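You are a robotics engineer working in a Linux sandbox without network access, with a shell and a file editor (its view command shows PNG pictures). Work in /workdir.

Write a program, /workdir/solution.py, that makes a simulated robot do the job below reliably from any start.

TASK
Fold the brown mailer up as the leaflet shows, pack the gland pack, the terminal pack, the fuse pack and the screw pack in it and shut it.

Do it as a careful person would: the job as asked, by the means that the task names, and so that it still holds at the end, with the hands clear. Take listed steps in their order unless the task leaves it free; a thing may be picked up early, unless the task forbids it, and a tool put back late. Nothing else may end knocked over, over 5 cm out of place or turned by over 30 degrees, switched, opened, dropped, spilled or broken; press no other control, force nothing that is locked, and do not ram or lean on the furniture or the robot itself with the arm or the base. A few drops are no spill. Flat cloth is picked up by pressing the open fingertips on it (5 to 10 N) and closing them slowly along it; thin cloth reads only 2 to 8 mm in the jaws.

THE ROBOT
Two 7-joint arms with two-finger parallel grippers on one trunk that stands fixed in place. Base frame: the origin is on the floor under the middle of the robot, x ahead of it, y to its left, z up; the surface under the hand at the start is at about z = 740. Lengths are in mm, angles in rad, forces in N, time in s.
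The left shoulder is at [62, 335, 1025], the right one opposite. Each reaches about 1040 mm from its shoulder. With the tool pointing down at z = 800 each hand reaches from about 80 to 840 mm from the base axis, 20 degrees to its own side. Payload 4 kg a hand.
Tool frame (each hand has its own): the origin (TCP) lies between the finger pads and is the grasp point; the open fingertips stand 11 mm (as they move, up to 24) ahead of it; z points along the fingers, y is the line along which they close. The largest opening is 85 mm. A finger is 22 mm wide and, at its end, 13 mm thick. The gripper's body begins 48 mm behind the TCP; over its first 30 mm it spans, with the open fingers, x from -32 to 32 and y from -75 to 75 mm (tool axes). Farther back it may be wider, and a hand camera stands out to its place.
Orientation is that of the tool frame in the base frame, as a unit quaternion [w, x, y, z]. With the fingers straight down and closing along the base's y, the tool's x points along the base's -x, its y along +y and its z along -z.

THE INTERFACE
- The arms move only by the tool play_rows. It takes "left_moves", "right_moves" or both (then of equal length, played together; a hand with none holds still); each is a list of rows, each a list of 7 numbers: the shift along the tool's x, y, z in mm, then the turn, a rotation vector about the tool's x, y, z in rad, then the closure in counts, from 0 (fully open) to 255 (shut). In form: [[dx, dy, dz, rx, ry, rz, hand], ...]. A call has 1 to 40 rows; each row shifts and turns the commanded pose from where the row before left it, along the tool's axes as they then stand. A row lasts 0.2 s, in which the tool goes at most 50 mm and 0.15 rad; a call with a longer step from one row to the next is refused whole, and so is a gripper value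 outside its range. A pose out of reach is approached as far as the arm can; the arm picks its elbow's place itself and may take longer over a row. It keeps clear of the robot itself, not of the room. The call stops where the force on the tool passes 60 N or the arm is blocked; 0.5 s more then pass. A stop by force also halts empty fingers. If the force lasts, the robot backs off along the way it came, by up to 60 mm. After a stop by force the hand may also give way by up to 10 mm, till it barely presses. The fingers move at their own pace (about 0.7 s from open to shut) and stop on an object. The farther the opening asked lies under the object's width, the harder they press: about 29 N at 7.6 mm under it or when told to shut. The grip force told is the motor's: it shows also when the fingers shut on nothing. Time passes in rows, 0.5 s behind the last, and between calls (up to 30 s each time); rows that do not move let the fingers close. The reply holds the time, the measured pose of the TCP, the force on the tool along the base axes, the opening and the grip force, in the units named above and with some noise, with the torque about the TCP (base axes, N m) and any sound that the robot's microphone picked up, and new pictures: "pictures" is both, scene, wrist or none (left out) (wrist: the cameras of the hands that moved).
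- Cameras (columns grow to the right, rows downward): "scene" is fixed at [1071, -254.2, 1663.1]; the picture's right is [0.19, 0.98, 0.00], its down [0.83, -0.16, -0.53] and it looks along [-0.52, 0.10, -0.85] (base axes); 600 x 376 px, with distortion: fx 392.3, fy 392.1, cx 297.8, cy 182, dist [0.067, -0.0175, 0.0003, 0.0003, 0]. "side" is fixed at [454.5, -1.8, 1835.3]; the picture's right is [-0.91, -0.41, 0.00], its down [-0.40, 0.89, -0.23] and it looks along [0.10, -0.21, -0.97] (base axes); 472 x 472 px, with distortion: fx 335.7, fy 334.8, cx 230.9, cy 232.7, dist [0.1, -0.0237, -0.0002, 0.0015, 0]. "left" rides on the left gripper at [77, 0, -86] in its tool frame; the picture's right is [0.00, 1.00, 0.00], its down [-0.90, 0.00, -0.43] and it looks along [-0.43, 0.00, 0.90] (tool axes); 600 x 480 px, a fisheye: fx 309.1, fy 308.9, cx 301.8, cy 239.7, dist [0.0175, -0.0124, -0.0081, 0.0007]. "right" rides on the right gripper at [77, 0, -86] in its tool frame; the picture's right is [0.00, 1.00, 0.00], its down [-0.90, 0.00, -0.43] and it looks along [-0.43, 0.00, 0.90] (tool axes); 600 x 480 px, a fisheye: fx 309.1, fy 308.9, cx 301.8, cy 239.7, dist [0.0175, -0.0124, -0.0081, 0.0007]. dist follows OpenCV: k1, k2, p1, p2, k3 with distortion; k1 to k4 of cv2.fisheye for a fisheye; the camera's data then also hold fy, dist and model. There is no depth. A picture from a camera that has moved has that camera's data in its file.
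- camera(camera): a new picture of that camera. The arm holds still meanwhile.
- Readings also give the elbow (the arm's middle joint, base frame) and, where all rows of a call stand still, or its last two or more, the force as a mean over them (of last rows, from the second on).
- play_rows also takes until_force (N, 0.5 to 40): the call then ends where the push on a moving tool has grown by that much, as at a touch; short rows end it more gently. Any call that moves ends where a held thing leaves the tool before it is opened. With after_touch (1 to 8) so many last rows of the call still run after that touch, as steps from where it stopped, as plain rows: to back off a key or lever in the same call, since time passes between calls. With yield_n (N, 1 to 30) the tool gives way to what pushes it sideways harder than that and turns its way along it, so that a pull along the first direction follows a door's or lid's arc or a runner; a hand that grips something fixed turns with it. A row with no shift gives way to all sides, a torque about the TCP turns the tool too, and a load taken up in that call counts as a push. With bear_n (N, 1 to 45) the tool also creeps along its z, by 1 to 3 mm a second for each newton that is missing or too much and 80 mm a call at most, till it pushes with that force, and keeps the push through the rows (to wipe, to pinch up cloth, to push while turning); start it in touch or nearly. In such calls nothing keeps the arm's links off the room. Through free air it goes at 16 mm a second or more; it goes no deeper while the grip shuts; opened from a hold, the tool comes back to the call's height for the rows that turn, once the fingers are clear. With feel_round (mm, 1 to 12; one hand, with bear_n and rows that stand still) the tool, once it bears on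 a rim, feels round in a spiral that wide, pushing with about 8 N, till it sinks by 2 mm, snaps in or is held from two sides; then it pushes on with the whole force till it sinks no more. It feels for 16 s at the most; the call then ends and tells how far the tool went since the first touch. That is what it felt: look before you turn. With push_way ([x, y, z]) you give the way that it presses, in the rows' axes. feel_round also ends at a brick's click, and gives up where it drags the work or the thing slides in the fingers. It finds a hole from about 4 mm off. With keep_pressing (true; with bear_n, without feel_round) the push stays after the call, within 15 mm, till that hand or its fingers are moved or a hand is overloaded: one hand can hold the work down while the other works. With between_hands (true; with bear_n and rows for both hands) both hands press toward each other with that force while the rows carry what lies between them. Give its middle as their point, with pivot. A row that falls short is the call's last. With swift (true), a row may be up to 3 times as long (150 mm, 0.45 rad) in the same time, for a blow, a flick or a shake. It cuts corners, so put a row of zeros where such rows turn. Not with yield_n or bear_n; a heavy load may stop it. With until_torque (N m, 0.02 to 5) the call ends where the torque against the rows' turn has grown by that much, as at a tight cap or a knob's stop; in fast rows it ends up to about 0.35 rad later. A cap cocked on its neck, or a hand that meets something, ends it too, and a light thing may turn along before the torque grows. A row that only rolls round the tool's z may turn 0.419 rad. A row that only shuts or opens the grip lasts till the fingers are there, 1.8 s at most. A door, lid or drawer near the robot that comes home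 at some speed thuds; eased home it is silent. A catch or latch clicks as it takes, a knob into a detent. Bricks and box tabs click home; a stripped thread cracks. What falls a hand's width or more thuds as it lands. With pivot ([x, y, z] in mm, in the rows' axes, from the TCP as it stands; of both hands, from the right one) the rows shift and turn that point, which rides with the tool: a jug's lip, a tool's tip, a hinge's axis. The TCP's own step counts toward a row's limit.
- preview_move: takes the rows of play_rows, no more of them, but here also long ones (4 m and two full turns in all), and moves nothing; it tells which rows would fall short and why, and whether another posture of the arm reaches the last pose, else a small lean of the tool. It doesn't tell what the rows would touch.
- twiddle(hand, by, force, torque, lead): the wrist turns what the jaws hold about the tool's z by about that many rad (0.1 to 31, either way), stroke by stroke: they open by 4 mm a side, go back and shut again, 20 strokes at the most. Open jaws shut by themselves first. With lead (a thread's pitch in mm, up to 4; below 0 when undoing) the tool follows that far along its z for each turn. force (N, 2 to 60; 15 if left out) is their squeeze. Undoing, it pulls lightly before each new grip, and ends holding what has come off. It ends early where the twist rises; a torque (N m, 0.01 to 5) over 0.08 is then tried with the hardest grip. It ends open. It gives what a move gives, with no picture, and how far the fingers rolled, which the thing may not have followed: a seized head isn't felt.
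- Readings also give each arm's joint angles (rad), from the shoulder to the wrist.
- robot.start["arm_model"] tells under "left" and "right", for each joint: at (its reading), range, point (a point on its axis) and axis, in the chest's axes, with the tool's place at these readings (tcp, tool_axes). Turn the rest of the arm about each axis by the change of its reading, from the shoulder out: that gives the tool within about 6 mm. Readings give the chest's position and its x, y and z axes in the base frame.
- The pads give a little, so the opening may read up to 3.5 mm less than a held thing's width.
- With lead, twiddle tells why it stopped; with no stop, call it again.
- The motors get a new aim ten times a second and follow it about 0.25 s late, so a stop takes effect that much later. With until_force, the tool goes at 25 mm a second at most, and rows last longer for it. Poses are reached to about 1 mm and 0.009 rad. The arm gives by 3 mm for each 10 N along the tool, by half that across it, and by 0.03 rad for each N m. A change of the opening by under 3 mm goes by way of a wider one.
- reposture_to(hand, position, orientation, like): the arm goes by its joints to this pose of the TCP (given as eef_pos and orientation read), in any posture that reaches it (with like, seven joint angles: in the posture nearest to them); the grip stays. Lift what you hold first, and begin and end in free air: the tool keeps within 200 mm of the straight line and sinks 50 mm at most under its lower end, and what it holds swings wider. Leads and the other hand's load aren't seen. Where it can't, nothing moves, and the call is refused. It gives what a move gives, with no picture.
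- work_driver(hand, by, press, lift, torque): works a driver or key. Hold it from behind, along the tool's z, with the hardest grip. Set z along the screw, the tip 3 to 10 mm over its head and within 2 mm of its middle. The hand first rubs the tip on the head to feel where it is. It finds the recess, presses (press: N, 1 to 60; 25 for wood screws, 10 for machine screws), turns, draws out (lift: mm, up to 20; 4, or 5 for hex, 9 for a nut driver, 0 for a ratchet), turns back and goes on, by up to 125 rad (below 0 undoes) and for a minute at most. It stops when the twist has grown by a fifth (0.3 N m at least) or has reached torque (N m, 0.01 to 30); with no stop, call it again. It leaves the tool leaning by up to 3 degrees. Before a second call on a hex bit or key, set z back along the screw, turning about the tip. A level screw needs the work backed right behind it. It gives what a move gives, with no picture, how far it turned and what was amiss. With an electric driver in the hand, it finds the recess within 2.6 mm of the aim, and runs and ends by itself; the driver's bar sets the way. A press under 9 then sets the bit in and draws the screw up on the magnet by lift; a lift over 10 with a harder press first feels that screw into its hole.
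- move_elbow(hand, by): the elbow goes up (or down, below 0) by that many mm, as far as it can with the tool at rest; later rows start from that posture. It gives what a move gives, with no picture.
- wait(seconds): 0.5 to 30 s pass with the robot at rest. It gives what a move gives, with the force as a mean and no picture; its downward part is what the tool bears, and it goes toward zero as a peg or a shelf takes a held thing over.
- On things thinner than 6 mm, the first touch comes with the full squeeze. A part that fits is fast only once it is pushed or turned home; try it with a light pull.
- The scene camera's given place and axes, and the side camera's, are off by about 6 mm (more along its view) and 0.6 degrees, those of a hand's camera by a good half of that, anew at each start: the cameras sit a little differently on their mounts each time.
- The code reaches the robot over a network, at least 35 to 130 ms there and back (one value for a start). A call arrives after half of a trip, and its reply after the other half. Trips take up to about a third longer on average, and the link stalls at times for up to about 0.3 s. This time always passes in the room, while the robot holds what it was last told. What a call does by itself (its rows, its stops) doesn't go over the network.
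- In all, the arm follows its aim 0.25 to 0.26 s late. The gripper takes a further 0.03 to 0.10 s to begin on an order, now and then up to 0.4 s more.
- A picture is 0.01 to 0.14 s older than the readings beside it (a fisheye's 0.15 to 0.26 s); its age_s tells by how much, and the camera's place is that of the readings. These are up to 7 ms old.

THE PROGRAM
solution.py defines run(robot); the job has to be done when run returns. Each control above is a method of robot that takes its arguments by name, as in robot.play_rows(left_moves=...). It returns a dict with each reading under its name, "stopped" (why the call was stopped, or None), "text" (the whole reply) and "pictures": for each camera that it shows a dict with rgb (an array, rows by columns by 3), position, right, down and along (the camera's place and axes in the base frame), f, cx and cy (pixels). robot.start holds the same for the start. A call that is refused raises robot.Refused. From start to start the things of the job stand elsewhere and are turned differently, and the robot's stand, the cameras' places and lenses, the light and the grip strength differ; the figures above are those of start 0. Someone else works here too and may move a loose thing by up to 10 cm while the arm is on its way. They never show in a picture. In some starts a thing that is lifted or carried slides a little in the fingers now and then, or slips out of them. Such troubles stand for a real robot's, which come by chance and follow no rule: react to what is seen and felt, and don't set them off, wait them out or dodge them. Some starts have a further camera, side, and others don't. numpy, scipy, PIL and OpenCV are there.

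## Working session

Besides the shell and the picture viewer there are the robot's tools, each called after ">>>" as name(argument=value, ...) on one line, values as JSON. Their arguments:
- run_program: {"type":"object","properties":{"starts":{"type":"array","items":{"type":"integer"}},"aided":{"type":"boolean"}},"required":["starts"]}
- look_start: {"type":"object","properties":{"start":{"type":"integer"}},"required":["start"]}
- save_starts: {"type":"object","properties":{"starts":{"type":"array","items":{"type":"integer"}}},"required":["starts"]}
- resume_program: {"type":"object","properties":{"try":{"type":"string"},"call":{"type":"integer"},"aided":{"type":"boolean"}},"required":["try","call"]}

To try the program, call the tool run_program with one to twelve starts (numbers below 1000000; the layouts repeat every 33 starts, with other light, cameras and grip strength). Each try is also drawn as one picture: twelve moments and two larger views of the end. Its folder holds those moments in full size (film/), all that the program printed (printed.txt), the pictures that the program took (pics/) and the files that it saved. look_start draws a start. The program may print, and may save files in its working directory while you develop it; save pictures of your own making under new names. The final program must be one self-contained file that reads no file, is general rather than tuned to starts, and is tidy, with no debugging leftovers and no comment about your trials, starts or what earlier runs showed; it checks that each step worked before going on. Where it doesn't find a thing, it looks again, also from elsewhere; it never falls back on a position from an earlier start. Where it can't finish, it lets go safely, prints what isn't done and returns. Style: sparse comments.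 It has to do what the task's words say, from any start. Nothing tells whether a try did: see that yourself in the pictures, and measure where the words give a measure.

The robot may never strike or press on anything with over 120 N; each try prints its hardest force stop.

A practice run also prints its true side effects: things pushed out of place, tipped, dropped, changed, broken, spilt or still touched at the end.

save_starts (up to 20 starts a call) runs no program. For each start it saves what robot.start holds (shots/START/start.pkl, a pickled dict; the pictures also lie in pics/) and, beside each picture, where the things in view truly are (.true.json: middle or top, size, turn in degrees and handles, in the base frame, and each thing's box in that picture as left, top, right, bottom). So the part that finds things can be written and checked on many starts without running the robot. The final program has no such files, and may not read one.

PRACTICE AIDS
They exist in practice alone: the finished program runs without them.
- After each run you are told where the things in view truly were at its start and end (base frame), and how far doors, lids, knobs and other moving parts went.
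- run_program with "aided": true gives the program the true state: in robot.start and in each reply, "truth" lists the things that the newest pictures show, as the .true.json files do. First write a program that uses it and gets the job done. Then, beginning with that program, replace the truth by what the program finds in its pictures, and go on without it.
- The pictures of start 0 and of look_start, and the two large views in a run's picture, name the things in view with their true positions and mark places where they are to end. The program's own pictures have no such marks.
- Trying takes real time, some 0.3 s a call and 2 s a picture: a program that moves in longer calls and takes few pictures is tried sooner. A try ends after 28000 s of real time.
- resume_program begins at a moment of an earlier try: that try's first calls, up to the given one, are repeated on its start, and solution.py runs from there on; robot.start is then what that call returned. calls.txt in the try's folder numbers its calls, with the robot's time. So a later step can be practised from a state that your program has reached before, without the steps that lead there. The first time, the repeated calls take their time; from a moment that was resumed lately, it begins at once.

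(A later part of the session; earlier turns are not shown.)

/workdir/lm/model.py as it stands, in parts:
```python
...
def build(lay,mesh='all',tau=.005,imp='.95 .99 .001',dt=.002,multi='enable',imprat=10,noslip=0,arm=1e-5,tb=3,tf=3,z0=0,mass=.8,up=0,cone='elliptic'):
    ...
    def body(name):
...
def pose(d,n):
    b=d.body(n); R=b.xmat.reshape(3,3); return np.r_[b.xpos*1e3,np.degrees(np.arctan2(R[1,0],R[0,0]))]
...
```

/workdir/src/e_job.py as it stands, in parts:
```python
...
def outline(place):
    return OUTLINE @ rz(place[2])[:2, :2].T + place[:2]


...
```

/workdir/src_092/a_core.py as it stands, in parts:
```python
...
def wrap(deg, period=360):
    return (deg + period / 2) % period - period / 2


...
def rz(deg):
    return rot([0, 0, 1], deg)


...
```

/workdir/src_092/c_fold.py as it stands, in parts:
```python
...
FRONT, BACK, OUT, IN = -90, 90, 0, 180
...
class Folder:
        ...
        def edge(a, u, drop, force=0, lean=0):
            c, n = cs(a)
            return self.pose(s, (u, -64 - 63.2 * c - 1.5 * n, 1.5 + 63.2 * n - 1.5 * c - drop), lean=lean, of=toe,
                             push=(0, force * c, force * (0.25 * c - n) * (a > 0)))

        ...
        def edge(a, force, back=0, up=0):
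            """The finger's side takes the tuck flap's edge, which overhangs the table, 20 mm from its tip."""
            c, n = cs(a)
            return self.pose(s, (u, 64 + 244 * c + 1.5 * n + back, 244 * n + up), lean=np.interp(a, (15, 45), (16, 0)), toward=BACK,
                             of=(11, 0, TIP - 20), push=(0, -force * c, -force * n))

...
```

>>> run_program(starts=[1,6,23,27,28], aided=true)

```text
start 1: the program ran to its end; ended at 342 s after 119 calls; force stops 0; side effects: kit box on the floor; kit leaflet on the floor; picture: runs/093_start1/film.png
truly, at the start (base frame, mm): brown mailer middle [579.0, -134.0, 742.0], turned 13.0 degrees; gland pack middle [462.0, 239.0, 751.0], turned 145.0 degrees; brown mailer inside top [578.0, -130.0, 743.0], turned 13.0 degrees; terminal pack middle [451.0, -379.0, 750.0], turned -73.0 degrees; fuse pack middle [423.0, 353.0, 749.0], turned -137.0 degrees; screw pack middle [493.0, -502.0, 749.0], turned 114.0 degrees; brown mailer left lid wing middle [423.0, 25.0, 742.0], turned to 0.1 degrees (shut 90.0, open 0.0); brown mailer lid middle [536.0, 51.0, 742.0], turned to 0.0 degrees (shut 90.0, open 0.0); brown mailer tuck flap middle [515.0, 138.0, 742.0], turned to 0.0 degrees (shut 90.0, open 0.0); brown mailer left front ear middle [475.0, -255.0, 742.0], turned to -0.2 degrees (shut 90.0, open 0.0); brown mailer left back ear middle [432.0, -72.0, 742.0], turned to 0.1 degrees (shut 90.0, open 0.0); brown mailer back wall middle [557.0, -41.0, 742.0], turned to 0.1 degrees (shut 90.0, open 0.0); brown mailer left outer wall middle [448.0, -165.0, 742.0], turned to -0.0 degrees (shut 90.0, open 0.0); brown mailer left wall top middle [414.0, -173.0, 742.0], turned to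 0.1 degrees (shut 90.0, open 0.0); brown mailer left inner wall middle [380.0, -181.0, 742.0], turned to 0.1 degrees (shut 90.0, open 0.0); brown mailer front wall middle [601.0, -227.0, 742.0], turned to -0.3 degrees (shut 90.0, open 0.0)
truly, at the end (base frame, mm): brown mailer middle [1592.0, 368.0, 3.0], turned -143.0 degrees; gland pack middle [462.0, 239.0, 751.0], turned 145.0 degrees; brown mailer inside top [1590.0, 371.0, 1.0], turned -143.0 degrees; terminal pack middle [451.0, -379.0, 750.0], turned -73.0 degrees; fuse pack middle [423.0, 353.0, 749.0], turned -137.0 degrees; screw pack middle [493.0, -502.0, 749.0], turned 114.0 degrees
truly, parts that move: brown mailer left lid wing turns from 90 (shut) to 0 (open) degrees: 0.1 at the start, 0.1 to 3.5 on the way, 3.5 at the end; brown mailer lid turns from 90 (shut) to 0 (open) degrees: 0 at the start, -0.4 to 0.1 on the way, -0.3 at the end; brown mailer tuck flap turns from 90 (shut) to 0 (open) degrees: 0 at the start, 0 to 0.6 on the way, 0.6 at the end; brown mailer left front ear turns from 90 (shut) to 0 (open) degrees: -0.2 at the start, -0.3 to 5.5 on the way, 5.3 at the end; brown mailer left back ear turns from 90 (shut) to 0 (open) degrees: 0.1 at the start, -0.8 to 5.6 on the way, 5.6 at the end; brown mailer back wall turns from 90 (shut) to 0 (open) degrees: 0.1 at the start, -0.1 to 1.3 on the way, 0.6 at the end; brown mailer left outer wall turns from 90 (shut) to 0 (open) degrees: -0 at the start, -0.3 to 6.1 on the way, 6.1 at the end; brown mailer left wall top turns from 90 (shut) to 0 (open) degrees: 0.1 at the start, -0.7 to 2.2 on the way, 2 at the end
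  return _methods._mean(a, axis=axis, dtype=dtype,
  ret = ret.dtype.type(ret / rcount)
reached home

start 6: the program ran to its end; ended at 117 s after 47 calls; force stops 0; side effects: none; picture: runs/093_start6/film.png
truly, at the start (base frame, mm): brown mailer middle [611.0, 115.0, 743.0], turned -126.0 degrees; gland pack middle [426.0, 230.0, 751.0], turned -89.0 degrees; brown mailer inside top [614.0, 112.0, 745.0], turned -126.0 degrees; terminal pack middle [630.0, -135.0, 750.0], turned -121.0 degrees; fuse pack middle [439.0, 482.0, 749.0], turned -76.0 degrees; screw pack middle [445.0, -126.0, 749.0], turned 70.0 degrees; brown mailer right inner wall middle [492.0, -51.0, 742.0], turned to 0.1 degrees (shut 90.0, open 0.0); brown mailer right wall top middle [512.0, -24.0, 742.0], turned to 0.2 degrees (shut 90.0, open 0.0); brown mailer right outer wall middle [533.0, 5.0, 742.0], turned to 0.8 degrees (shut 90.0, open 0.0); brown mailer right front ear middle [460.0, 65.0, 742.0], turned to 0.9 degrees (shut 90.0, open 0.0); brown mailer right back ear middle [613.0, -45.0, 742.0], turned to 1.0 degrees (shut 90.0, open 0.0); brown mailer front wall middle [534.0, 170.0, 743.0], turned to 0.0 degrees (shut 90.0, open 0.0); brown mailer left front ear middle [609.0, 274.0, 745.0], turned to -0.4 degrees (shut 90.0, open 0.0); brown mailer right lid wing middle [699.0, -90.0, 742.0], turned to 1.1 degrees (shut 90.0, open 0.0); brown mailer back wall middle [689.0, 59.0, 743.0], turned to -0.1 degrees (shut 90.0, open 0.0); brown mailer left outer wall middle [690.0, 224.0, 745.0], turned to -0.7 degrees (shut 90.0, open 0.0)
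truly, at the end (base frame, mm): brown mailer middle [597.0, 94.0, 742.0], turned -118.0 degrees; gland pack middle [426.0, 230.0, 751.0], turned -89.0 degrees; brown mailer inside top [601.0, 92.0, 743.0], turned -118.0 degrees; terminal pack middle [629.0, -135.0, 750.0], turned -121.0 degrees; fuse pack middle [439.0, 482.0, 749.0], turned -76.0 degrees; screw pack middle [437.0, -144.0, 749.0], turned 72.0 degrees; brown mailer left front ear middle [574.0, 252.0, 742.0], turned to -0.2 degrees (shut 90.0, open 0.0); brown mailer right inner wall middle [502.0, -87.0, 742.0], turned to 0.1 degrees (shut 90.0, open 0.0); brown mailer right wall top middle [518.0, -56.0, 742.0], turned to 0.8 degrees (shut 90.0, open 0.0); brown mailer right back ear middle [621.0, -64.0, 742.0], turned to 0.9 degrees (shut 90.0, open 0.0); brown mailer right outer wall middle [534.0, -25.0, 742.0], turned to 0.0 degrees (shut 90.0, open 0.0); brown mailer left outer wall middle [661.0, 213.0, 742.0], turned to 0.1 degrees (shut 90.0, open 0.0); brown mailer left wall top middle [677.0, 244.0, 742.0], turned to -0.2 degrees (shut 90.0, open 0.0); brown mailer left inner wall middle [693.0, 275.0, 742.0], turned to -0.2 degrees (shut 90.0, open 0.0); brown mailer front wall middle [513.0, 138.0, 742.0], turned to -0.0 degrees (shut 90.0, open 0.0); brown mailer right lid wing middle [712.0, -97.0, 742.0], turned to 1.0 degrees (shut 90.0, open 0.0)
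truly, parts that move: brown mailer right inner wall turns from 90 (shut) to 0 (open) degrees: 0.1 at the start, 0.1 to 0.3 on the way, 0.1 at the end; brown mailer right wall top turns from 90 (shut) to 0 (open) degrees: 0.2 at the start, 0.1 to 0.8 on the way, 0.8 at the end; brown mailer right outer wall turns from 90 (shut) to 0 (open) degrees: 0.8 at the start, 0 to 1.1 on the way, 0 at the end; brown mailer right front ear turns from 90 (shut) to 0 (open) degrees: 0.9 at the start, 0.7 to 1.1 on the way, 0.8 at the end; brown mailer right back ear turns from 90 (shut) to 0 (open) degrees: 1 at the start, 0.9 to 1.1 on the way, 0.9 at the end; brown mailer front wall turns from 90 (shut) to 0 (open) degrees: 0 at the start, 0 to 0.1 on the way, -0 at the end; brown mailer left front ear turns from 90 (shut) to 0 (open) degrees: -0.4 at the start, -0.4 to -0.2 on the way, -0.2 at the end; brown mailer right lid wing turns from 90 (shut) to 0 (open) degrees: 1.1 at the start, 1 to 1.1 on the way, 1 at the end
reached home

start 23: the program ran to its end; ended at 406 s after 127 calls; force stops 0; side effects: none; picture: runs/093_start23/film.png
truly, at the start (base frame, mm): brown mailer middle [520.0, -58.0, 742.0], turned -71.0 degrees; gland pack middle [565.0, 323.0, 751.0], turned 124.0 degrees; brown mailer inside top [524.0, -57.0, 744.0], turned -71.0 degrees; terminal pack middle [465.0, -302.0, 750.0], turned 41.0 degrees; fuse pack middle [510.0, 239.0, 749.0], turned -21.0 degrees; screw pack middle [619.0, -413.0, 749.0], turned -49.0 degrees; brown mailer left inner wall middle [453.0, 135.0, 742.0], turned to 0.0 degrees (shut 90.0, open 0.0); brown mailer left wall top middle [464.0, 102.0, 742.0], turned to 0.0 degrees (shut 90.0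, open 0.0); brown mailer left back ear middle [567.0, 94.0, 742.0], turned to -0.0 degrees (shut 90.0, open 0.0); brown mailer left outer wall middle [476.0, 69.0, 742.0], turned to 0.2 degrees (shut 90.0, open 0.0); brown mailer right front ear middle [473.0, -211.0, 742.0], turned to -0.0 degrees (shut 90.0, open 0.0); brown mailer right outer wall middle [564.0, -186.0, 742.0], turned to -0.6 degrees (shut 90.0, open 0.0); brown mailer right wall top middle [575.0, -219.0, 742.0], turned to -0.0 degrees (shut 90.0, open 0.0); brown mailer left lid wing middle [663.0, 113.0, 743.0], turned to -0.0 degrees (shut 90.0, open 0.0); brown mailer right inner wall middle [587.0, -251.0, 742.0], turned to 0.2 degrees (shut 90.0, open 0.0); brown mailer left front ear middle [389.0, 33.0, 742.0], turned to 0.5 degrees (shut 90.0, open 0.0)
truly, at the end (base frame, mm): brown mailer middle [711.0, -165.0, 741.0], turned -75.0 degrees; gland pack middle [565.0, 323.0, 751.0], turned 124.0 degrees; brown mailer inside top [715.0, -164.0, 743.0], turned -75.0 degrees; terminal pack middle [465.0, -302.0, 750.0], turned 41.0 degrees; fuse pack middle [510.0, 239.0, 749.0], turned -21.0 degrees; screw pack middle [619.0, -413.0, 749.0], turned -49.0 degrees; brown mailer front wall middle [619.0, -190.0, 742.0], turned to 0.2 degrees (shut 90.0, open 0.0); brown mailer right front ear middle [654.0, -314.0, 742.0], turned to 0.3 degrees (shut 90.0, open 0.0); brown mailer left inner wall middle [657.0, 32.0, 742.0], turned to 0.1 degrees (shut 90.0, open 0.0); brown mailer left wall top middle [667.0, -1.0, 741.0], turned to 0.1 degrees (shut 90.0, open 0.0); brown mailer left front ear middle [586.0, -65.0, 742.0], turned to 0.7 degrees (shut 90.0, open 0.0); brown mailer left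 outer wall middle [676.0, -34.0, 741.0], turned to 0.0 degrees (shut 90.0, open 0.0); brown mailer right outer wall middle [747.0, -295.0, 741.0], turned to -0.0 degrees (shut 90.0, open 0.0); brown mailer right wall top middle [756.0, -329.0, 741.0], turned to 0.1 degrees (shut 90.0, open 0.0); brown mailer right inner wall middle [765.0, -362.0, 742.0], turned to 0.1 degrees (shut 90.0, open 0.0); brown mailer left back ear middle [768.0, -16.0, 742.0], turned to 0.9 degrees (shut 90.0, open 0.0)
truly, parts that move: brown mailer left inner wall turns from 90 (shut) to 0 (open) degrees: 0 at the start, -0.1 to 0.3 on the way, 0.1 at the end; brown mailer left wall top turns from 90 (shut) to 0 (open) degrees: 0 at the start, -0.3 to 1.8 on the way, 0.1 at the end; brown mailer left back ear turns from 90 (shut) to 0 (open) degrees: -0 at the start, -0 to 2 on the way, 0.9 at the end; brown mailer left outer wall turns from 90 (shut) to 0 (open) degrees: 0.2 at the start, 0 to 2 on the way, 0 at the end; brown mailer right front ear turns from 90 (shut) to 0 (open) degrees: -0 at the start, -0.4 to 0.3 on the way, 0.3 at the end; brown mailer right outer wall turns from 90 (shut) to 0 (open) degrees: -0.6 at the start, -1.1 to -0 on the way, -0 at the end; brown mailer right wall top turns from 90 (shut) to 0 (open) degrees: -0 at the start, -0.5 to 0.1 on the way, 0.1 at the end; brown mailer left lid wing turns from 90 (shut) to 0 (open) degrees: -0 at the start, -0 to 1 on the way, 0 at the end
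TROUBLE in free the sheet is stuck fast under the leaflet

start 27: the program ran to its end; ended at 1184 s after 217 calls; force stops 0; side effects: none; picture: runs/093_start27/film.png
truly, at the start (base frame, mm): brown mailer middle [547.0, -57.0, 743.0], turned -90.0 degrees; gland pack middle [604.0, 294.0, 751.0], turned 175.0 degrees; brown mailer inside top [551.0, -57.0, 745.0], turned -90.0 degrees; terminal pack middle [488.0, -362.0, 750.0], turned -124.0 degrees; fuse pack middle [445.0, 258.0, 749.0], turned 66.0 degrees; screw pack middle [406.0, -283.0, 749.0], turned -104.0 degrees; brown mailer right outer wall middle [548.0, -192.0, 744.0], turned to -0.6 degrees (shut 90.0, open 0.0); brown mailer right wall top middle [548.0, -227.0, 744.0], turned to -0.0 degrees (shut 90.0, open 0.0); brown mailer right front ear middle [453.0, -186.0, 743.0], turned to -0.0 degrees (shut 90.0, open 0.0); brown mailer right inner wall middle [548.0, -261.0, 743.0], turned to -0.0 degrees (shut 90.0, open 0.0); brown mailer right back ear middle [642.0, -185.0, 745.0], turned to -0.0 degrees (shut 90.0, open 0.0); brown mailer front wall middle [452.0, -57.0, 742.0], turned to 0.0 degrees (shut 90.0, open 0.0); brown mailer left front ear middle [452.0, 71.0, 742.0], turned to 0.3 degrees (shut 90.0, open 0.0); brown mailer back wall middle [643.0, -56.0, 744.0], turned to -0.0 degrees (shut 90.0, open 0.0); brown mailer left inner wall middle [546.0, 147.0, 742.0], turned to 0.0 degrees (shut 90.0, open 0.0); brown mailer left wall top middle [546.0, 113.0, 742.0], turned to 0.0 degrees (shut 90.0, open 0.0)
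truly, at the end (base frame, mm): brown mailer middle [619.0, -60.0, 742.0], turned -95.0 degrees; gland pack middle [604.0, 294.0, 751.0], turned 175.0 degrees; brown mailer inside top [623.0, -60.0, 743.0], turned -95.0 degrees; terminal pack middle [488.0, -362.0, 750.0], turned -124.0 degrees; fuse pack middle [445.0, 258.0, 749.0], turned 66.0 degrees; screw pack middle [406.0, -283.0, 749.0], turned -104.0 degrees; brown mailer right inner wall middle [599.0, -263.0, 742.0], turned to -0.0 degrees (shut 90.0, open 0.0); brown mailer right wall top middle [602.0, -229.0, 742.0], turned to -0.1 degrees (shut 90.0, open 0.0); brown mailer left front ear middle [537.0, 77.0, 742.0], turned to 0.4 degrees (shut 90.0, open 0.0); brown mailer right outer wall middle [606.0, -194.0, 742.0], turned to 0.0 degrees (shut 90.0, open 0.0); brown mailer left inner wall middle [638.0, 143.0, 742.0], turned to -0.0 degrees (shut 90.0, open 0.0); brown mailer left wall top middle [635.0, 109.0, 742.0], turned to -0.1 degrees (shut 90.0, open 0.0); brown mailer right front ear middle [513.0, -179.0, 742.0], turned to 0.4 degrees (shut 90.0, open 0.0); brown mailer left outer wall middle [631.0, 74.0, 742.0], turned to 0.0 degrees (shut 90.0, open 0.0); brown mailer right back ear middle [700.0, -197.0, 742.0], turned to 0.0 degrees (shut 90.0, open 0.0); brown mailer left back ear middle [725.0, 59.0, 742.0], turned to 0.0 degrees (shut 90.0, open 0.0)
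truly, parts that move: brown mailer right outer wall turns from 90 (shut) to 0 (open) degrees: -0.6 at the start, -0.6 to 0.5 on the way, 0 at the end; brown mailer right wall top turns from 90 (shut) to 0 (open) degrees: -0 at the start, -0.1 to -0 on the way, -0.1 at the end; brown mailer right front ear turns from 90 (shut) to 0 (open) degrees: -0 at the start, -0 to 0.4 on the way, 0.4 at the end; brown mailer right inner wall turns from 90 (shut) to 0 (open) degrees: -0 at the start, -0 to -0 on the way, -0 at the end; brown mailer right back ear turns from 90 (shut) to 0 (open) degrees: -0 at the start, -0 to -0 on the way, 0 at the end; brown mailer front wall turns from 90 (shut) to 0 (open) degrees: 0 at the start, 0 to 3.7 on the way, 0 at the end; brown mailer left front ear turns from 90 (shut) to 0 (open) degrees: 0.3 at the start, 0.1 to 0.4 on the way, 0.4 at the end; brown mailer back wall turns from 90 (shut) to 0 (open) degrees: -0 at the start, -1.1 to 0.2 on the way, -0 at the end
TROUBLE in free the sheet is stuck fast under the leaflet

start 28: the program ran to its end; ended at 861 s after 178 calls; force stops 0; side effects: none; picture: runs/093_start28/film.png
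truly, at the start (base frame, mm): brown mailer middle [580.0, -213.0, 741.0], turned -112.0 degrees; gland pack middle [395.0, 201.0, 751.0], turned 164.0 degrees; brown mailer inside top [583.0, -215.0, 743.0], turned -112.0 degrees; terminal pack middle [368.0, -247.0, 750.0], turned 45.0 degrees; fuse pack middle [465.0, 38.0, 749.0], turned 68.0 degrees; screw pack middle [345.0, -162.0, 749.0], turned 96.0 degrees; brown mailer right front ear middle [444.0, -297.0, 742.0], turned to 0.0 degrees (shut 90.0, open 0.0); brown mailer right outer wall middle [529.0, -338.0, 742.0], turned to 0.0 degrees (shut 90.0, open 0.0); brown mailer right wall top middle [515.0, -371.0, 742.0], turned to 0.0 degrees (shut 90.0, open 0.0); brown mailer right inner wall middle [502.0, -402.0, 742.0], turned to 0.0 degrees (shut 90.0, open 0.0); brown mailer front wall middle [491.0, -177.0, 742.0], turned to 0.0 degrees (shut 90.0, open 0.0); brown mailer right back ear middle [618.0, -368.0, 742.0], turned to -0.0 degrees (shut 90.0, open 0.0); brown mailer left front ear middle [541.0, -59.0, 742.0], turned to -0.0 degrees (shut 90.0, open 0.0); brown mailer back wall middle [668.0, -249.0, 742.0], turned to 0.6 degrees (shut 90.0, open 0.0); brown mailer left inner wall middle [657.0, -24.0, 742.0], turned to -0.0 degrees (shut 90.0, open 0.0); brown mailer left wall top middle [644.0, -56.0, 742.0], turned to -0.0 degrees (shut 90.0, open 0.0)
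truly, at the end (base frame, mm): brown mailer middle [688.0, -201.0, 741.0], turned -107.0 degrees; gland pack middle [395.0, 201.0, 751.0], turned 164.0 degrees; brown mailer inside top [691.0, -202.0, 743.0], turned -107.0 degrees; terminal pack middle [368.0, -247.0, 750.0], turned 45.0 degrees; fuse pack middle [465.0, 38.0, 749.0], turned 68.0 degrees; screw pack middle [345.0, -162.0, 749.0], turned 96.0 degrees; brown mailer right front ear middle [560.0, -296.0, 742.0], turned to 0.2 degrees (shut 90.0, open 0.0); brown mailer front wall middle [596.0, -173.0, 742.0], turned to 0.4 degrees (shut 90.0, open 0.0); brown mailer right outer wall middle [648.0, -330.0, 742.0], turned to 0.1 degrees (shut 90.0, open 0.0); brown mailer right wall top middle [638.0, -363.0, 742.0], turned to -0.1 degrees (shut 90.0, open 0.0); brown mailer right inner wall middle [627.0, -396.0, 742.0], turned to -0.0 degrees (shut 90.0, open 0.0); brown mailer left front ear middle [635.0, -50.0, 742.0], turned to 0.4 degrees (shut 90.0, open 0.0); brown mailer right back ear middle [740.0, -351.0, 742.0], turned to 0.1 degrees (shut 90.0, open 0.0); brown mailer left inner wall middle [748.0, -5.0, 742.0], turned to 0.0 degrees (shut 90.0, open 0.0); brown mailer back wall middle [779.0, -229.0, 741.0], turned to 0.0 degrees (shut 90.0, open 0.0); brown mailer left wall top middle [738.0, -38.0, 742.0], turned to -0.0 degrees (shut 90.0, open 0.0)
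truly, parts that move: brown mailer right front ear turns from 90 (shut) to 0 (open) degrees: 0 at the start, 0 to 0.2 on the way, 0.2 at the end; brown mailer right outer wall turns from 90 (shut) to 0 (open) degrees: 0 at the start, 0 to 0.3 on the way, 0.1 at the end; brown mailer right wall top turns from 90 (shut) to 0 (open) degrees: 0 at the start, -0.1 to 0 on the way, -0.1 at the end; brown mailer right inner wall turns from 90 (shut) to 0 (open) degrees: 0 at the start, -0.1 to 0 on the way, -0 at the end; brown mailer front wall turns from 90 (shut) to 0 (open) degrees: 0 at the start, 0 to 0.4 on the way, 0.4 at the end; brown mailer right back ear turns from 90 (shut) to 0 (open) degrees: -0 at the start, -0 to 0.1 on the way, 0.1 at the end; brown mailer left front ear turns from 90 (shut) to 0 (open) degrees: -0 at the start, -0 to 0.4 on the way, 0.4 at the end; brown mailer back wall turns from 90 (shut) to 0 (open) degrees: 0.6 at the start, -0.1 to 0.6 on the way, 0 at the end
TROUBLE in free the sheet is stuck fast under the leaflet
```

```bash
cd /workdir && for k in 1 6 23; do d=runs/093_start$k; echo == $d; grep -vE "^(SEE|ROOM|SPOT|--|held)" $d/log.txt | cut -c1-130; done
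```

```text
== runs/093_start1
DEPTH 39 (779.0 -15.0 9.5) (596.0 -138.0 16.0) t21
DEPTH 37 (779.0 -15.0 9.5) (594.0 -136.6 14.8) t21
PURCHASE across -74 cost -2 -1 (465.2 -139.7) (791.2 -87.9)
push t37 at 13.2 hold 5.8 F1,0 H1,30 597,-141 y14
push t39 at 25.5 hold 5.6 F6,4 H1,30 604,-142 y14
push t41 at 37.0 hold 6.0 F11,7 H1,30 613,-143 y13
push t42 at 50.4 hold 6.8 F14,8 H3,29 622,-142 y13
push t44 at 62.5 hold 7.8 F17,8 H4,30 631,-141 y14
push t61 at 77.8 hold 6.4 F7,5 H3,30 643,-138 y15
DEPTH 52 (859.4 -35.2 -5.8) (662.0 -132.0 12.0) t81
DEPTH 50 (859.4 -35.2 -5.8) (660.7 -131.2 12.2) t81
PURCHASE across -60 cost 1 1 (524.1 -60.0) (853.4 -94.6)
push t98 at 11.1 hold 1.5 F2,0 H-5,29 662,-132 y11
push t100 at 14.2 hold 4.3 F10,2 H-0,28 665,-132 y12
push t102 at 17.6 hold 6.5 F14,3 H4,28 668,-132 y12
push t104 at 21.6 hold 9.6 F19,4 H8,28 671,-132 y12
push t106 at 24.2 hold 11.9 F22,5 H10,28 674,-132 y12
push t122 at 33.0 hold 13.2 F19,4 H14,28 677,-132 y12
push t139 at 43.6 hold 12.1 F13,5 H12,29 677,-134 y12
push t156 at 52.0 hold 12.4 F15,6 H13,29 679,-134 y12
push t174 at 59.7 hold 12.7 F15,7 H13,29 681,-134 y12
push t190 at 67.5 hold 13.4 F16,7 H13,29 684,-136 y11
push t207 at 74.1 hold 14.5 F17,8 H13,30 689,-136 y11
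push t224 at 81.8 hold 11.4 F14,7 H9,30 696,-138 y12
push t241 at 91.2 hold 10.3 F13,6 H9,30 702,-141 y12
push t258 at 103.5 hold 8.4 F5,5 H7,30 707,-136 y15
DEPTH 25 (916.4 -51.0 15.5) (722.0 -144.0 16.0) t278
DEPTH 31 (916.4 -51.0 15.5) (726.6 -140.8 17.2) t278
PURCHASE across -31 cost 15 -1 (603.4 -166.4) (924.8 -81.3)
push t297 at 13.7 hold 9.0 F-0,-0 H4,30 738,-139 y18
push t298 at 33.3 hold 8.6 F4,3 H3,30 743,-139 y17
push t300 at 45.6 hold 8.4 F11,8 H3,30 751,-139 y17
push t302 at 59.5 hold 10.1 F12,10 H4,30 763,-134 y17
push t303 at 58.3 hold 9.3 F2,4 H3,23 764,-134 y17
push t319 at 59.4 hold 10.0 F2,2 H5,30 770,-125 y19
DEPTH -99 (1059.5 -191.2 10.5) (878.0 564.0 44.0) t341
DEPTH -99 (1059.5 -191.2 10.5) (878.0 564.0 44.0) t341
== runs/093_start6
DEPTH 23 (857.6 54.0 7.5) (584.0 96.0 240.0) t20
DEPTH 25 (857.6 54.0 7.5) (583.9 87.7 241.7) t20
PURCHASE across -46 cost -0 -1 (542.5 -33.4) (863.6 8.6)
push t38 at 13.6 hold 2.1 F1,0 H-4,28 572,87 y-115
push t39 at 17.3 hold 4.1 F9,2 H-2,28 576,87 y-116
push t41 at 23.0 hold 7.5 F13,3 H2,28 580,87 y-116
push t43 at 29.2 hold 10.8 F18,4 H7,28 584,88 y-117
push t45 at 33.1 hold 12.5 F21,4 H10,28 587,88 y-117
push t62 at 46.3 hold 13.0 F12,3 H12,30 588,89 y-116
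push t79 at 58.0 hold 12.9 F11,4 H12,30 593,92 y-117
push t96 at 72.8 hold 12.5 F5,2 H10,31 598,95 y-118
DEPTH -10 (905.1 56.2 18.5) (596.0 90.0 244.0) t116
DEPTH -11 (905.1 56.2 18.5) (597.9 95.0 242.3) t116
DEPTH -11 (905.1 56.2 18.5) (597.9 95.0 242.3) t116
DEPTH -11 (905.1 56.2 18.5) (597.9 95.0 242.3) t116
== runs/093_start23
DEPTH 48 (761.4 -114.0 -13.8) (518.0 -54.0 288.0) t18
DEPTH 48 (761.4 -114.0 -13.8) (517.6 -53.7 287.9) t18
PURCHASE across 81 cost 1 1 (439.2 52.6) (780.8 -34.9)
push t34 at 15.6 hold 2.3 F-0,-0 H-4,29 517,-51 y-75
push t36 at 30.8 hold 4.3 F6,4 H-2,29 520,-52 y-75
push t38 at 37.7 hold 7.7 F14,9 H2,29 524,-52 y-74
push t39 at 43.3 hold 10.7 F19,11 H6,29 528,-52 y-74
push t41 at 47.5 hold 12.2 F21,12 H9,29 531,-53 y-74
push t58 at 57.1 hold 11.1 F14,12 H7,30 538,-56 y-74
push t75 at 64.8 hold 13.5 F17,13 H10,30 543,-58 y-74
push t92 at 70.5 hold 14.9 F20,13 H12,29 547,-59 y-74
push t109 at 75.6 hold 15.8 F20,12 H13,29 552,-60 y-74
push t126 at 80.2 hold 16.5 F21,12 H14,30 555,-61 y-74
push t142 at 89.4 hold 11.7 F17,10 H11,30 563,-67 y-75
push t159 at 100.1 hold 12.5 F13,8 H10,30 571,-73 y-75
push t176 at 108.0 hold 13.5 F16,9 H11,30 575,-75 y-75
push t193 at 113.5 hold 15.7 F18,10 H13,29 579,-77 y-75
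DEPTH 54 (879.1 -167.2 -11.2) (638.0 -102.0 288.0) t212
DEPTH 57 (879.1 -167.2 -11.2) (641.3 -106.0 288.9) t212
PURCHASE across 88 cost 3 1 (561.0 -1.1) (896.2 -80.8)
push t231 at 13.1 hold 2.1 F-0,-0 H-6,29 676,-122 y-70
push t232 at 42.9 hold 2.4 F-0,-0 H-5,29 676,-122 y-70
push t234 at 65.3 hold 6.0 F7,3 H-3,28 680,-123 y-70
push t236 at 73.0 hold 10.4 F17,9 H5,28 685,-124 y-70
push t238 at 76.2 hold 12.6 F22,10 H9,29 688,-124 y-70
push t255 at 83.3 hold 13.3 F16,9 H11,30 693,-125 y-70
push t272 at 89.2 hold 13.7 F17,9 H11,30 697,-127 y-70
push t288 at 95.2 hold 14.3 F17,9 H12,30 701,-128 y-70
push t305 at 105.6 hold 13.9 F9,5 H12,30 704,-127 y-69
push t322 at 118.9 hold 13.0 F5,4 H9,31 703,-133 y-74
DEPTH 8 (1043.6 -78.8 -31.2) (704.0 -132.0 284.0) t344
DEPTH 4 (1043.6 -78.8 -31.2) (705.0 -134.4 286.0) t344
PURCHASE across -54 cost 28 1 (635.5 68.3) (1015.4 -125.4)
push t362 at 15.4 hold 0.3 F-0,-0 H-9,31 711,-156 y-71
push t364 at 31.8 hold 2.5 F4,2 H-7,29 716,-156 y-71
push t365 at 41.9 hold 4.1 F4,2 H-3,28 716,-157 y-71
push t366 at 42.0 hold 4.3 F2,1 H-2,28 716,-158 y-71
push t367 at 42.3 hold 4.4 F2,2 H-1,28 716,-158 y-71
push t383 at 41.7 hold 6.8 F4,3 H0,29 709,-164 y-73
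DEPTH 249 (826.1 -264.0 23.2) (710.0 -162.0 284.0) t406
DEPTH 247 (826.1 -264.0 23.2) (709.6 -163.6 285.4) t406
TROUBLE in free the sheet is stuck fast under the leaflet
at t406  | 711,-165,742 y-75 t0 | (-303.0 -71.9 214.9) (0.0 0.4 0.1) | (-63.2 -172.5 217.2) (-0.4 -0.1 0.2)
[0.552, 0.613, 0.257, 1.23, -0.152, 1.312, -1.785] [0.531, 0.571, 0.702, 1.403, -0.368, 1.302, -1.293]
```

```bash
cd /workdir && for k in 27 28; do d=runs/093_start$k; echo == $d; grep -vE "^(SEE|ROOM|SPOT|--|held)" $d/log.txt | awk '/^push/{n++; if(n%3==2)print; next}{n=0;print}' | cut -c1-130; done
```

```text
== runs/093_start27
DEPTH 64 (787.6 -90.0 2.0) (542.0 -60.0 272.0) t19
DEPTH 66 (787.6 -90.0 2.0) (542.9 -57.5 270.4) t19
PURCHASE across 36 cost -1 -1 (456.9 -62.1) (786.4 -54.3)
push t38 at 20.0 hold 1.4 F10,3 H-4,29 545,-57 y-89
push t43 at 45.7 hold 11.6 F21,5 H8,29 559,-57 y-91
push t95 at 50.3 hold 14.5 F24,6 H12,29 564,-57 y-91
push t146 at 52.1 hold 15.5 F25,6 H13,30 565,-57 y-91
push t197 at 53.6 hold 16.5 F24,6 H14,29 566,-58 y-91
push t248 at 54.5 hold 16.9 F24,7 H15,29 567,-58 y-91
push t300 at 55.8 hold 17.3 F25,7 H15,29 568,-58 y-91
push t351 at 56.4 hold 17.3 F24,7 H15,29 568,-58 y-91
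DEPTH 54 (821.0 -96.0 -1.0) (566.0 -54.0 268.0) t406
DEPTH 56 (821.0 -96.0 -1.0) (567.8 -57.8 267.9) t406
PURCHASE across 30 cost -1 -1 (481.8 -58.7) (821.5 -65.6)
push t427 at 18.8 hold 3.3 F8,2 H-3,29 573,-57 y-92
push t433 at 31.7 hold 11.5 F21,5 H9,29 585,-58 y-93
push t484 at 36.9 hold 13.8 F24,5 H12,29 589,-58 y-93
push t535 at 38.3 hold 14.8 F24,5 H14,28 590,-58 y-93
push t586 at 39.9 hold 15.5 F24,5 H14,30 591,-58 y-93
push t638 at 41.0 hold 15.9 F25,6 H15,29 592,-58 y-93
push t689 at 41.8 hold 16.1 F25,6 H15,29 593,-58 y-93
push t740 at 42.6 hold 16.1 F24,6 H15,29 593,-59 y-94
DEPTH 53 (845.0 -103.5 -3.3) (590.0 -60.0 268.0) t796
DEPTH 54 (845.0 -103.5 -3.3) (592.4 -58.2 266.1) t796
PURCHASE across 29 cost 2 -1 (506.4 -56.3) (846.6 -74.9)
push t815 at 18.7 hold 3.6 F8,2 H-3,29 599,-58 y-94
push t821 at 30.4 hold 12.0 F22,5 H9,29 609,-59 y-95
push t872 at 35.4 hold 14.2 F24,6 H12,29 614,-59 y-95
push t923 at 37.3 hold 15.4 F24,6 H14,28 615,-60 y-95
push t974 at 38.6 hold 16.2 F24,6 H14,30 616,-60 y-95
push t1026 at 39.8 hold 16.4 F24,6 H15,30 617,-60 y-95
push t1077 at 40.7 hold 16.5 F25,7 H15,29 618,-60 y-95
push t1128 at 41.3 hold 16.5 F24,7 H15,29 618,-60 y-95
DEPTH 56 (869.0 -116.2 -5.5) (620.0 -60.0 264.0) t1183
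DEPTH 55 (869.0 -116.2 -5.5) (618.8 -60.1 263.9) t1183
TROUBLE in free the sheet is stuck fast under the leaflet
at t1183  | 619,-60,742 y-95 t0 | (-187.4 -79.4 216.2) (-0.4 -0.2 0.0) | (-190.5 -38.0 216.0) (-0.0 0.3 -0.1)
[0.672, 0.618, 0.552, 1.276, -0.318, 1.328, -1.613] [0.175, 0.518, 0.016, 1.377, -0.007, 1.241, -1.644]
== runs/093_start28
DEPTH 10 (806.6 13.5 9.8) (584.0 -216.0 248.0) t20
DEPTH 8 (806.6 13.5 9.8) (581.8 -214.4 247.7) t20
PURCHASE across -193 cost 7 1 (480.2 -235.5) (839.5 -176.8)
push t38 at 8.1 hold 4.8 F11,2 H0,28 586,-216 y-111
push t44 at 20.0 hold 12.5 F21,5 H9,29 597,-214 y-111
push t94 at 21.9 hold 16.2 F24,5 H13,29 603,-213 y-111
push t145 at 22.7 hold 16.3 F23,5 H13,29 606,-212 y-111
push t196 at 24.9 hold 16.5 F24,5 H13,29 609,-212 y-111
push t246 at 26.8 hold 16.5 F24,6 H14,29 611,-211 y-111
push t297 at 28.4 hold 16.5 F24,6 H14,29 613,-211 y-111
push t348 at 29.8 hold 16.5 F23,6 H13,29 614,-210 y-111
DEPTH 29 (819.5 9.8 13.0) (626.0 -210.0 248.0) t399
DEPTH 25 (819.5 9.8 13.0) (622.6 -214.8 249.6) t399
PURCHASE across -183 cost 7 1 (498.6 -249.7) (860.8 -169.0)
push t420 at 12.6 hold 4.3 F11,3 H0,28 626,-214 y-110
push t426 at 23.7 hold 12.7 F22,5 H8,28 636,-213 y-109
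push t476 at 27.3 hold 15.4 F24,6 H12,29 638,-212 y-109
push t527 at 29.5 hold 16.2 F23,6 H13,28 640,-211 y-109
push t578 at 31.2 hold 16.5 F24,7 H13,28 641,-211 y-109
push t628 at 32.9 hold 16.6 F24,7 H13,28 642,-211 y-109
push t679 at 34.7 hold 16.6 F24,7 H13,28 643,-211 y-109
push t730 at 35.5 hold 16.5 F23,8 H13,28 643,-210 y-109
DEPTH 25 (838.9 9.0 15.7) (650.0 -216.0 252.0) t784
DEPTH 26 (838.9 9.0 15.7) (651.2 -213.8 251.0) t784
PURCHASE across -185 cost 18 -1 (594.6 -252.3) (888.9 -168.8)
push t802 at 15.0 hold 3.9 F9,2 H-3,28 654,-211 y-109
push t808 at 27.5 hold 11.7 F22,4 H9,29 665,-211 y-110
DEPTH 38 (863.0 30.0 16.3) (692.0 -204.0 252.0) t861
DEPTH 36 (863.0 30.0 16.3) (690.2 -203.6 252.8) t861
TROUBLE in free the sheet is stuck fast under the leaflet
at t861  | 687,-201,741 y-107 t0 | (-261.1 -217.5 215.6) (0.3 0.3 0.1) | (-102.3 -104.7 216.5) (-0.3 -0.1 -0.0)
[0.716, 0.654, 0.583, 1.223, -0.351, 1.368, -1.642] [0.099, 0.511, -0.028, 1.391, 0.016, 1.237, -1.606]
```

```bash
cd /workdir
python3 -c "import mujoco; print(mujoco.__version__)"; nproc; cat > lm/d.py <<'E'
from model import *
from multiprocessing import Pool
def rel(d):
    l,b=pose(d,'leaf'),pose(d,'base'); r=(outline(b[[0,1,3]])-l[:2])@rz(l[3])[:2,:2]; r=r[abs(r[:,1])<210]; r=r[r[:,0]>0]
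    return (r[:,0].max() if len(r) else -1), wrap(b[3]-l[3]), (np.average(r[:,1],weights=r[:,0]**.5) if len(r) else 0)
def trial(a):
    kw,lay=a; kw=dict(kw); native=kw.pop('native',1)
    m,d=build(lay,**kw)
    if not native: m.opt.disableflags|=mujoco.mjtDisableBit.mjDSBL_NATIVECCD
    mujoco.mj_step(m,d,500); p0=pose(d,'base'); mujoco.mj_step(m,d,2500); drift=np.linalg.norm((pose(d,'base')-p0)[:2])/5
    d0,r0,mid=rel(d); L,B=d.body('leaf'),d.body('base'); loc=np.array([.025,np.clip(mid,-196,196)/1e3,.038])
    way=L.xmat.reshape(3,3)[:,0].copy(); hold=L.xpos+L.xmat.reshape(3,3)@loc-way*.33; hold[2]=.003; hl=B.xmat.reshape(3,3).T@(hold-B.xpos)
    for i in range(15000):
        P=L.xpos+L.xmat.reshape(3,3)@loc; f=min(1,i/1000)*(24*way-(0,0,6)); d.xfrc_applied[L.id]=np.r_[f,np.cross(P-L.xipos,f)]
        H=B.xpos+B.xmat.reshape(3,3)@hl; g=(hold-H)*2000-d.qvel[:3]*10; g[2]=-30; H2=np.r_[B.xipos[:2],H[2]]; gz=np.array([0,0,-30.]); g[2]=0; d.xfrc_applied[B.id]=np.r_[g+gz,np.cross(H-B.xipos,g)]
        mujoco.mj_step(m,d)
        if i%250==0 and rel(d)[0]<0: break
    d1,r1,_=rel(d); return '%d:z%.1f v%.1f %.0f>%.0f r%+.0f t%.0f'%(lay,p0[2],drift,d0,d1,r1-r0,i*.002)
if __name__=='__main__':
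  with Pool() as P:
    for kw in (dict(imprat=10),dict(imprat=100),dict(noslip=3),dict(noslip=3,multi='disable'),dict(noslip=3,mesh='few'),dict(noslip=3,multi='disable',native=0),dict(noslip=3,native=0)):
        print(kw,' | '.join(P.map(trial,[(kw,l) for l in (1,6,23,27,28,30)])),flush=True)
E
cd lm && time timeout 550 python3 d.py
```

```text
3.10.0
2
{'imprat': 10} 1:z0.0 v0.0 35>-1 r-12 t0 | 6:z0.1 v0.0 23>-1 r-10 t0 | 23:z2.5 v0.9 54>-1 r+224 t6 | 27:z0.0 v0.0 66>-1 r+97 t2 | 28:z0.0 v0.0 10>-1 r-38 t0 | 30:z0.2 v0.0 50>-1 r-21 t0
{'imprat': 100} 1:z0.0 v0.0 35>-1 r-11 t0 | 6:z0.1 v0.0 23>-1 r-10 t0 | 23:z2.2 v0.7 54>-1 r+55 t6 | 27:z0.0 v0.0 66>-1 r+99 t2 | 28:z0.0 v0.0 10>-1 r-38 t0 | 30:z0.2 v0.0 50>-1 r-21 t0
{'noslip': 3} 1:z0.0 v0.0 35>-1 r-12 t0 | 6:z0.1 v0.0 23>-1 r-10 t0 | 23:z2.1 v0.8 53>-1 r+162 t6 | 27:z0.0 v0.0 66>-1 r+101 t2 | 28:z0.0 v0.0 10>-1 r-38 t0 | 30:z0.2 v0.0 50>-1 r-21 t0
{'noslip': 3, 'multi': 'disable'} 1:z0.0 v0.1 35>-1 r-11 t0 | 6:z0.1 v0.0 25>-1 r-10 t0 | 23:z2.4 v1.8 50>-1 r+14 t0 | 27:z0.0 v0.1 65>-1 r+114 t2 | 28:z0.0 v0.0 10>-1 r-38 t0 | 30:z0.2 v0.0 49>-1 r-21 t0
{'noslip': 3, 'mesh': 'few'} 1:z0.0 v0.0 35>-1 r-11 t0 | 6:z0.1 v0.0 25>-1 r-10 t0 | 23:z2.7 v0.6 53>-1 r+199 t8 | 27:z0.0 v0.0 68>-1 r+105 t2 | 28:z0.0 v0.0 10>-1 r-38 t0 | 30:z0.1 v0.0 47>-1 r-24 t0
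{'noslip': 3, 'multi': 'disable', 'native': 0} 1:z-0.0 v0.0 -1>-1 r-0 t0 | 6:z-0.0 v0.0 -1>-1 r-0 t0 | 23:z-0.0 v0.0 -1>-1 r-0 t0 | 27:z3.6 v51.9 -1>-1 r-0 t0 | 28:z-0.0 v0.0 -1>-1 r-0 t0 | 30:z0.1 v8.0 -1>-1 r-0 t0
{'noslip': 3, 'native': 0} 1:z-0.0 v0.0 -1>-1 r+0 t0 | 6:z-0.0 v0.0 -1>-1 r+0 t0 | 23:z0.3 v7.1 -1>-1 r+0 t0 | 27:z4.1 v64.0 -1>-1 r+0 t0 | 28:z-0.0 v0.0 -1>-1 r+0 t0 | 30:z0.2 v1.4 -1>-1 r-0 t0
real	1m1.328s
user	1m53.714s
sys	0m0.368s
```

```bash
cd /workdir && grep -n "class Room" -A42 src/b_see.py; grep -n "def find_leaflet" -A26 src/b_see.py; grep -h ROOM runs/093*/log.txt | cut -c1-80 | head -20
```

```text
173:class Room:
174-    """The table's near edge and ends, and where the leaflet's stand begins."""
175-
176-    def __init__(self, views, blank):
177-        clear = np.uint8(sum(view.sample(view.bare, plane(XS, YS, 0)) for view in views) > 0.7)
178-        first = np.argmax(clear[:, abs(YS) < 500].mean(1) > 0.25)
179-        self.edge, self.ends = XS[first], YS[clear[first:first + 60].mean(0) > 0.4][[0, -1]]
180-        for name in PANELS:
181-            rim = (spread(blank, {}, {name: RIMS[name][0]}, [name])[:, :2] - (XS[0], YS[0])) / CELL
182-            cv2.fillPoly(clear, [np.int32(rim[:, ::-1])], 1)
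183-        taken = cv2.morphologyEx(1 - clear, cv2.MORPH_OPEN, np.ones((3, 3)))
184-        taken[:first + 50], taken[:, abs(YS) > 480] = 0, 0
185-        taken = np.pad(taken, 1)
186-        taken = (taken & cv2.dilate(cv2.erode(taken, np.ones((19, 19))), np.ones((37, 37))))[1:-1, 1:-1]
187-        taken[np.argmax(taken.any(1)) + 22:] = 0
188-        if taken.any():
189-            cv2.fillConvexPoly(taken, cv2.convexHull(cv2.findNonZero(taken)), 1)
190-        self.front = np.where(taken.any(0), XS[taken.argmax(0)], XS[-1])
191-        self.stand = self.front.min()
192-
193-    def overlap(self, points):
194-        """How far each point lies beyond the stand's foot."""
195-        return points[:, 0] - np.interp(points[:, 1], YS, self.front)
196-
197-    def open(self, margin):
198-        """Which of the spots lie on the table, that far from its edges and from the stand."""
199-        x, y = SPOTS.T
200-        return (x > self.edge + margin) & (y > self.ends[0] + margin) & (y < self.ends[1] - margin) & np.all(
201-            [self.overlap(SPOTS + (0, aside)) < -margin for aside in (-margin, 0, margin)], 0)
202-
203-
204-class Eyes:
205-    """Finds things in the pictures, and learns how each camera really sits on its mount."""
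206-
207-    def __init__(self, robot):
208-        self.robot, self.table = robot, {}
209-        self.mounts = {camera: np.zeros(6) for camera in ("scene", "side", *HANDS)}
210-        self.first = [View(camera, shot, self) for camera, shot in robot.start["pictures"].items()]
211-        self.fixed = [view.camera for view in self.first if view.camera not in HANDS]
212-
213-    def look(self, *cameras):
214-        return [View(camera, self.robot.camera(camera=camera)["pictures"][camera], self) for camera in cameras]
215-
231:    def find_leaflet(self, views, near):
232-        """The middle of the leaflet's foot, and the way that it is turned."""
233-        across, up = (part.ravel() for part in np.meshgrid(np.arange(-266.0, 267, 4), np.arange(-42.0, 130, 4)))
234-        points = np.c_[np.where(up > 0, up * cs(55)[0], up), across, np.maximum(up, 0) * cs(55)[1]].reshape(-1, 134, 3)
235-        face = ((up > 0) & (abs(across) < 210)).reshape(-1, 134)
236-        masks = [(view, np.float32(view.paper & ~view.bare), np.float32(view.bare)) for view in views if view.camera in HANDS]
237-
238-        def cost(place):
239-            at = points @ rz(place[2]).T + (*place[:2], TABLE)
240-            return sum((view.sample(paper, at) * (1 - 2 * face) + view.sample(bare, at) * face).sum() for view, paper, bare in masks)
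241-
242-        sizes = np.outer((40, 40, 20, 20, 10, 10, 5, 5, 2.5, 2.5, 1), (0.6, 1.5, 0.2))
243-        return min((descend(cost, np.array(place, float), sizes) for place in near), key=cost)
244-
245-    def spot_pack(self, views, pack, allowed):
246-        """Where the views agree on a small patch of the pack's colour, and in about how many it shows."""
247-        radius = CELL * np.hypot(*np.mgrid[-12:13, -12:13])
248-        middle, ring = (np.float32(part) / part.sum() for part in (radius < 22, (radius > 48) & (radius < 60)))
249-        points, score = plane(XS, YS, PACKS[pack][2] - 3), 0
250-        for view in views:
251-            colour, bare, card = (view.sample(image, points) for image in (view.coloured(pack), view.bare, view.card))
252-            around = np.maximum(cv2.filter2D(bare + card - 2 * colour, -1, ring), 0)
253-            score = score + cv2.filter2D(colour, -1, middle) * around ** 2 - 0.5 * cv2.filter2D(bare * (1 - colour), -1, middle)
254-        score = score.ravel() * allowed
255-        return SPOTS[score.argmax()], score.max()
256-
257-    def fit_pack(self, view, pack, near, size):
ROOM 250 [-700  600] 750 38.0
ROOM 250 [-700  600] 835 60.0
ROOM 250 [-700  600] 870 25.0
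ROOM 250 [-700  600] 1095 -13.0
ROOM 345 [-750  540] 715 52.0
ROOM 345 [-750  540] 845 42.0
ROOM 345 [-755  540] 930 14.0
ROOM 345 [-750  540] 840 3.0
ROOM 345 [-690  620] 785 67.0
ROOM 345 [-690  620] 825 52.0
ROOM 345 [-690  620] 840 54.0
ROOM 345 [-690  620] 855 62.0
ROOM 295 [-700  600] 780 7.0
ROOM 295 [-700  600] 780 6.0
ROOM 295 [-700  600] 785 -6.0
ROOM 295 [-700  600] 810 -6.0
ROOM 345 [-550  695] 840 29.0
ROOM 350 [-550  715] 850 -18.0
```

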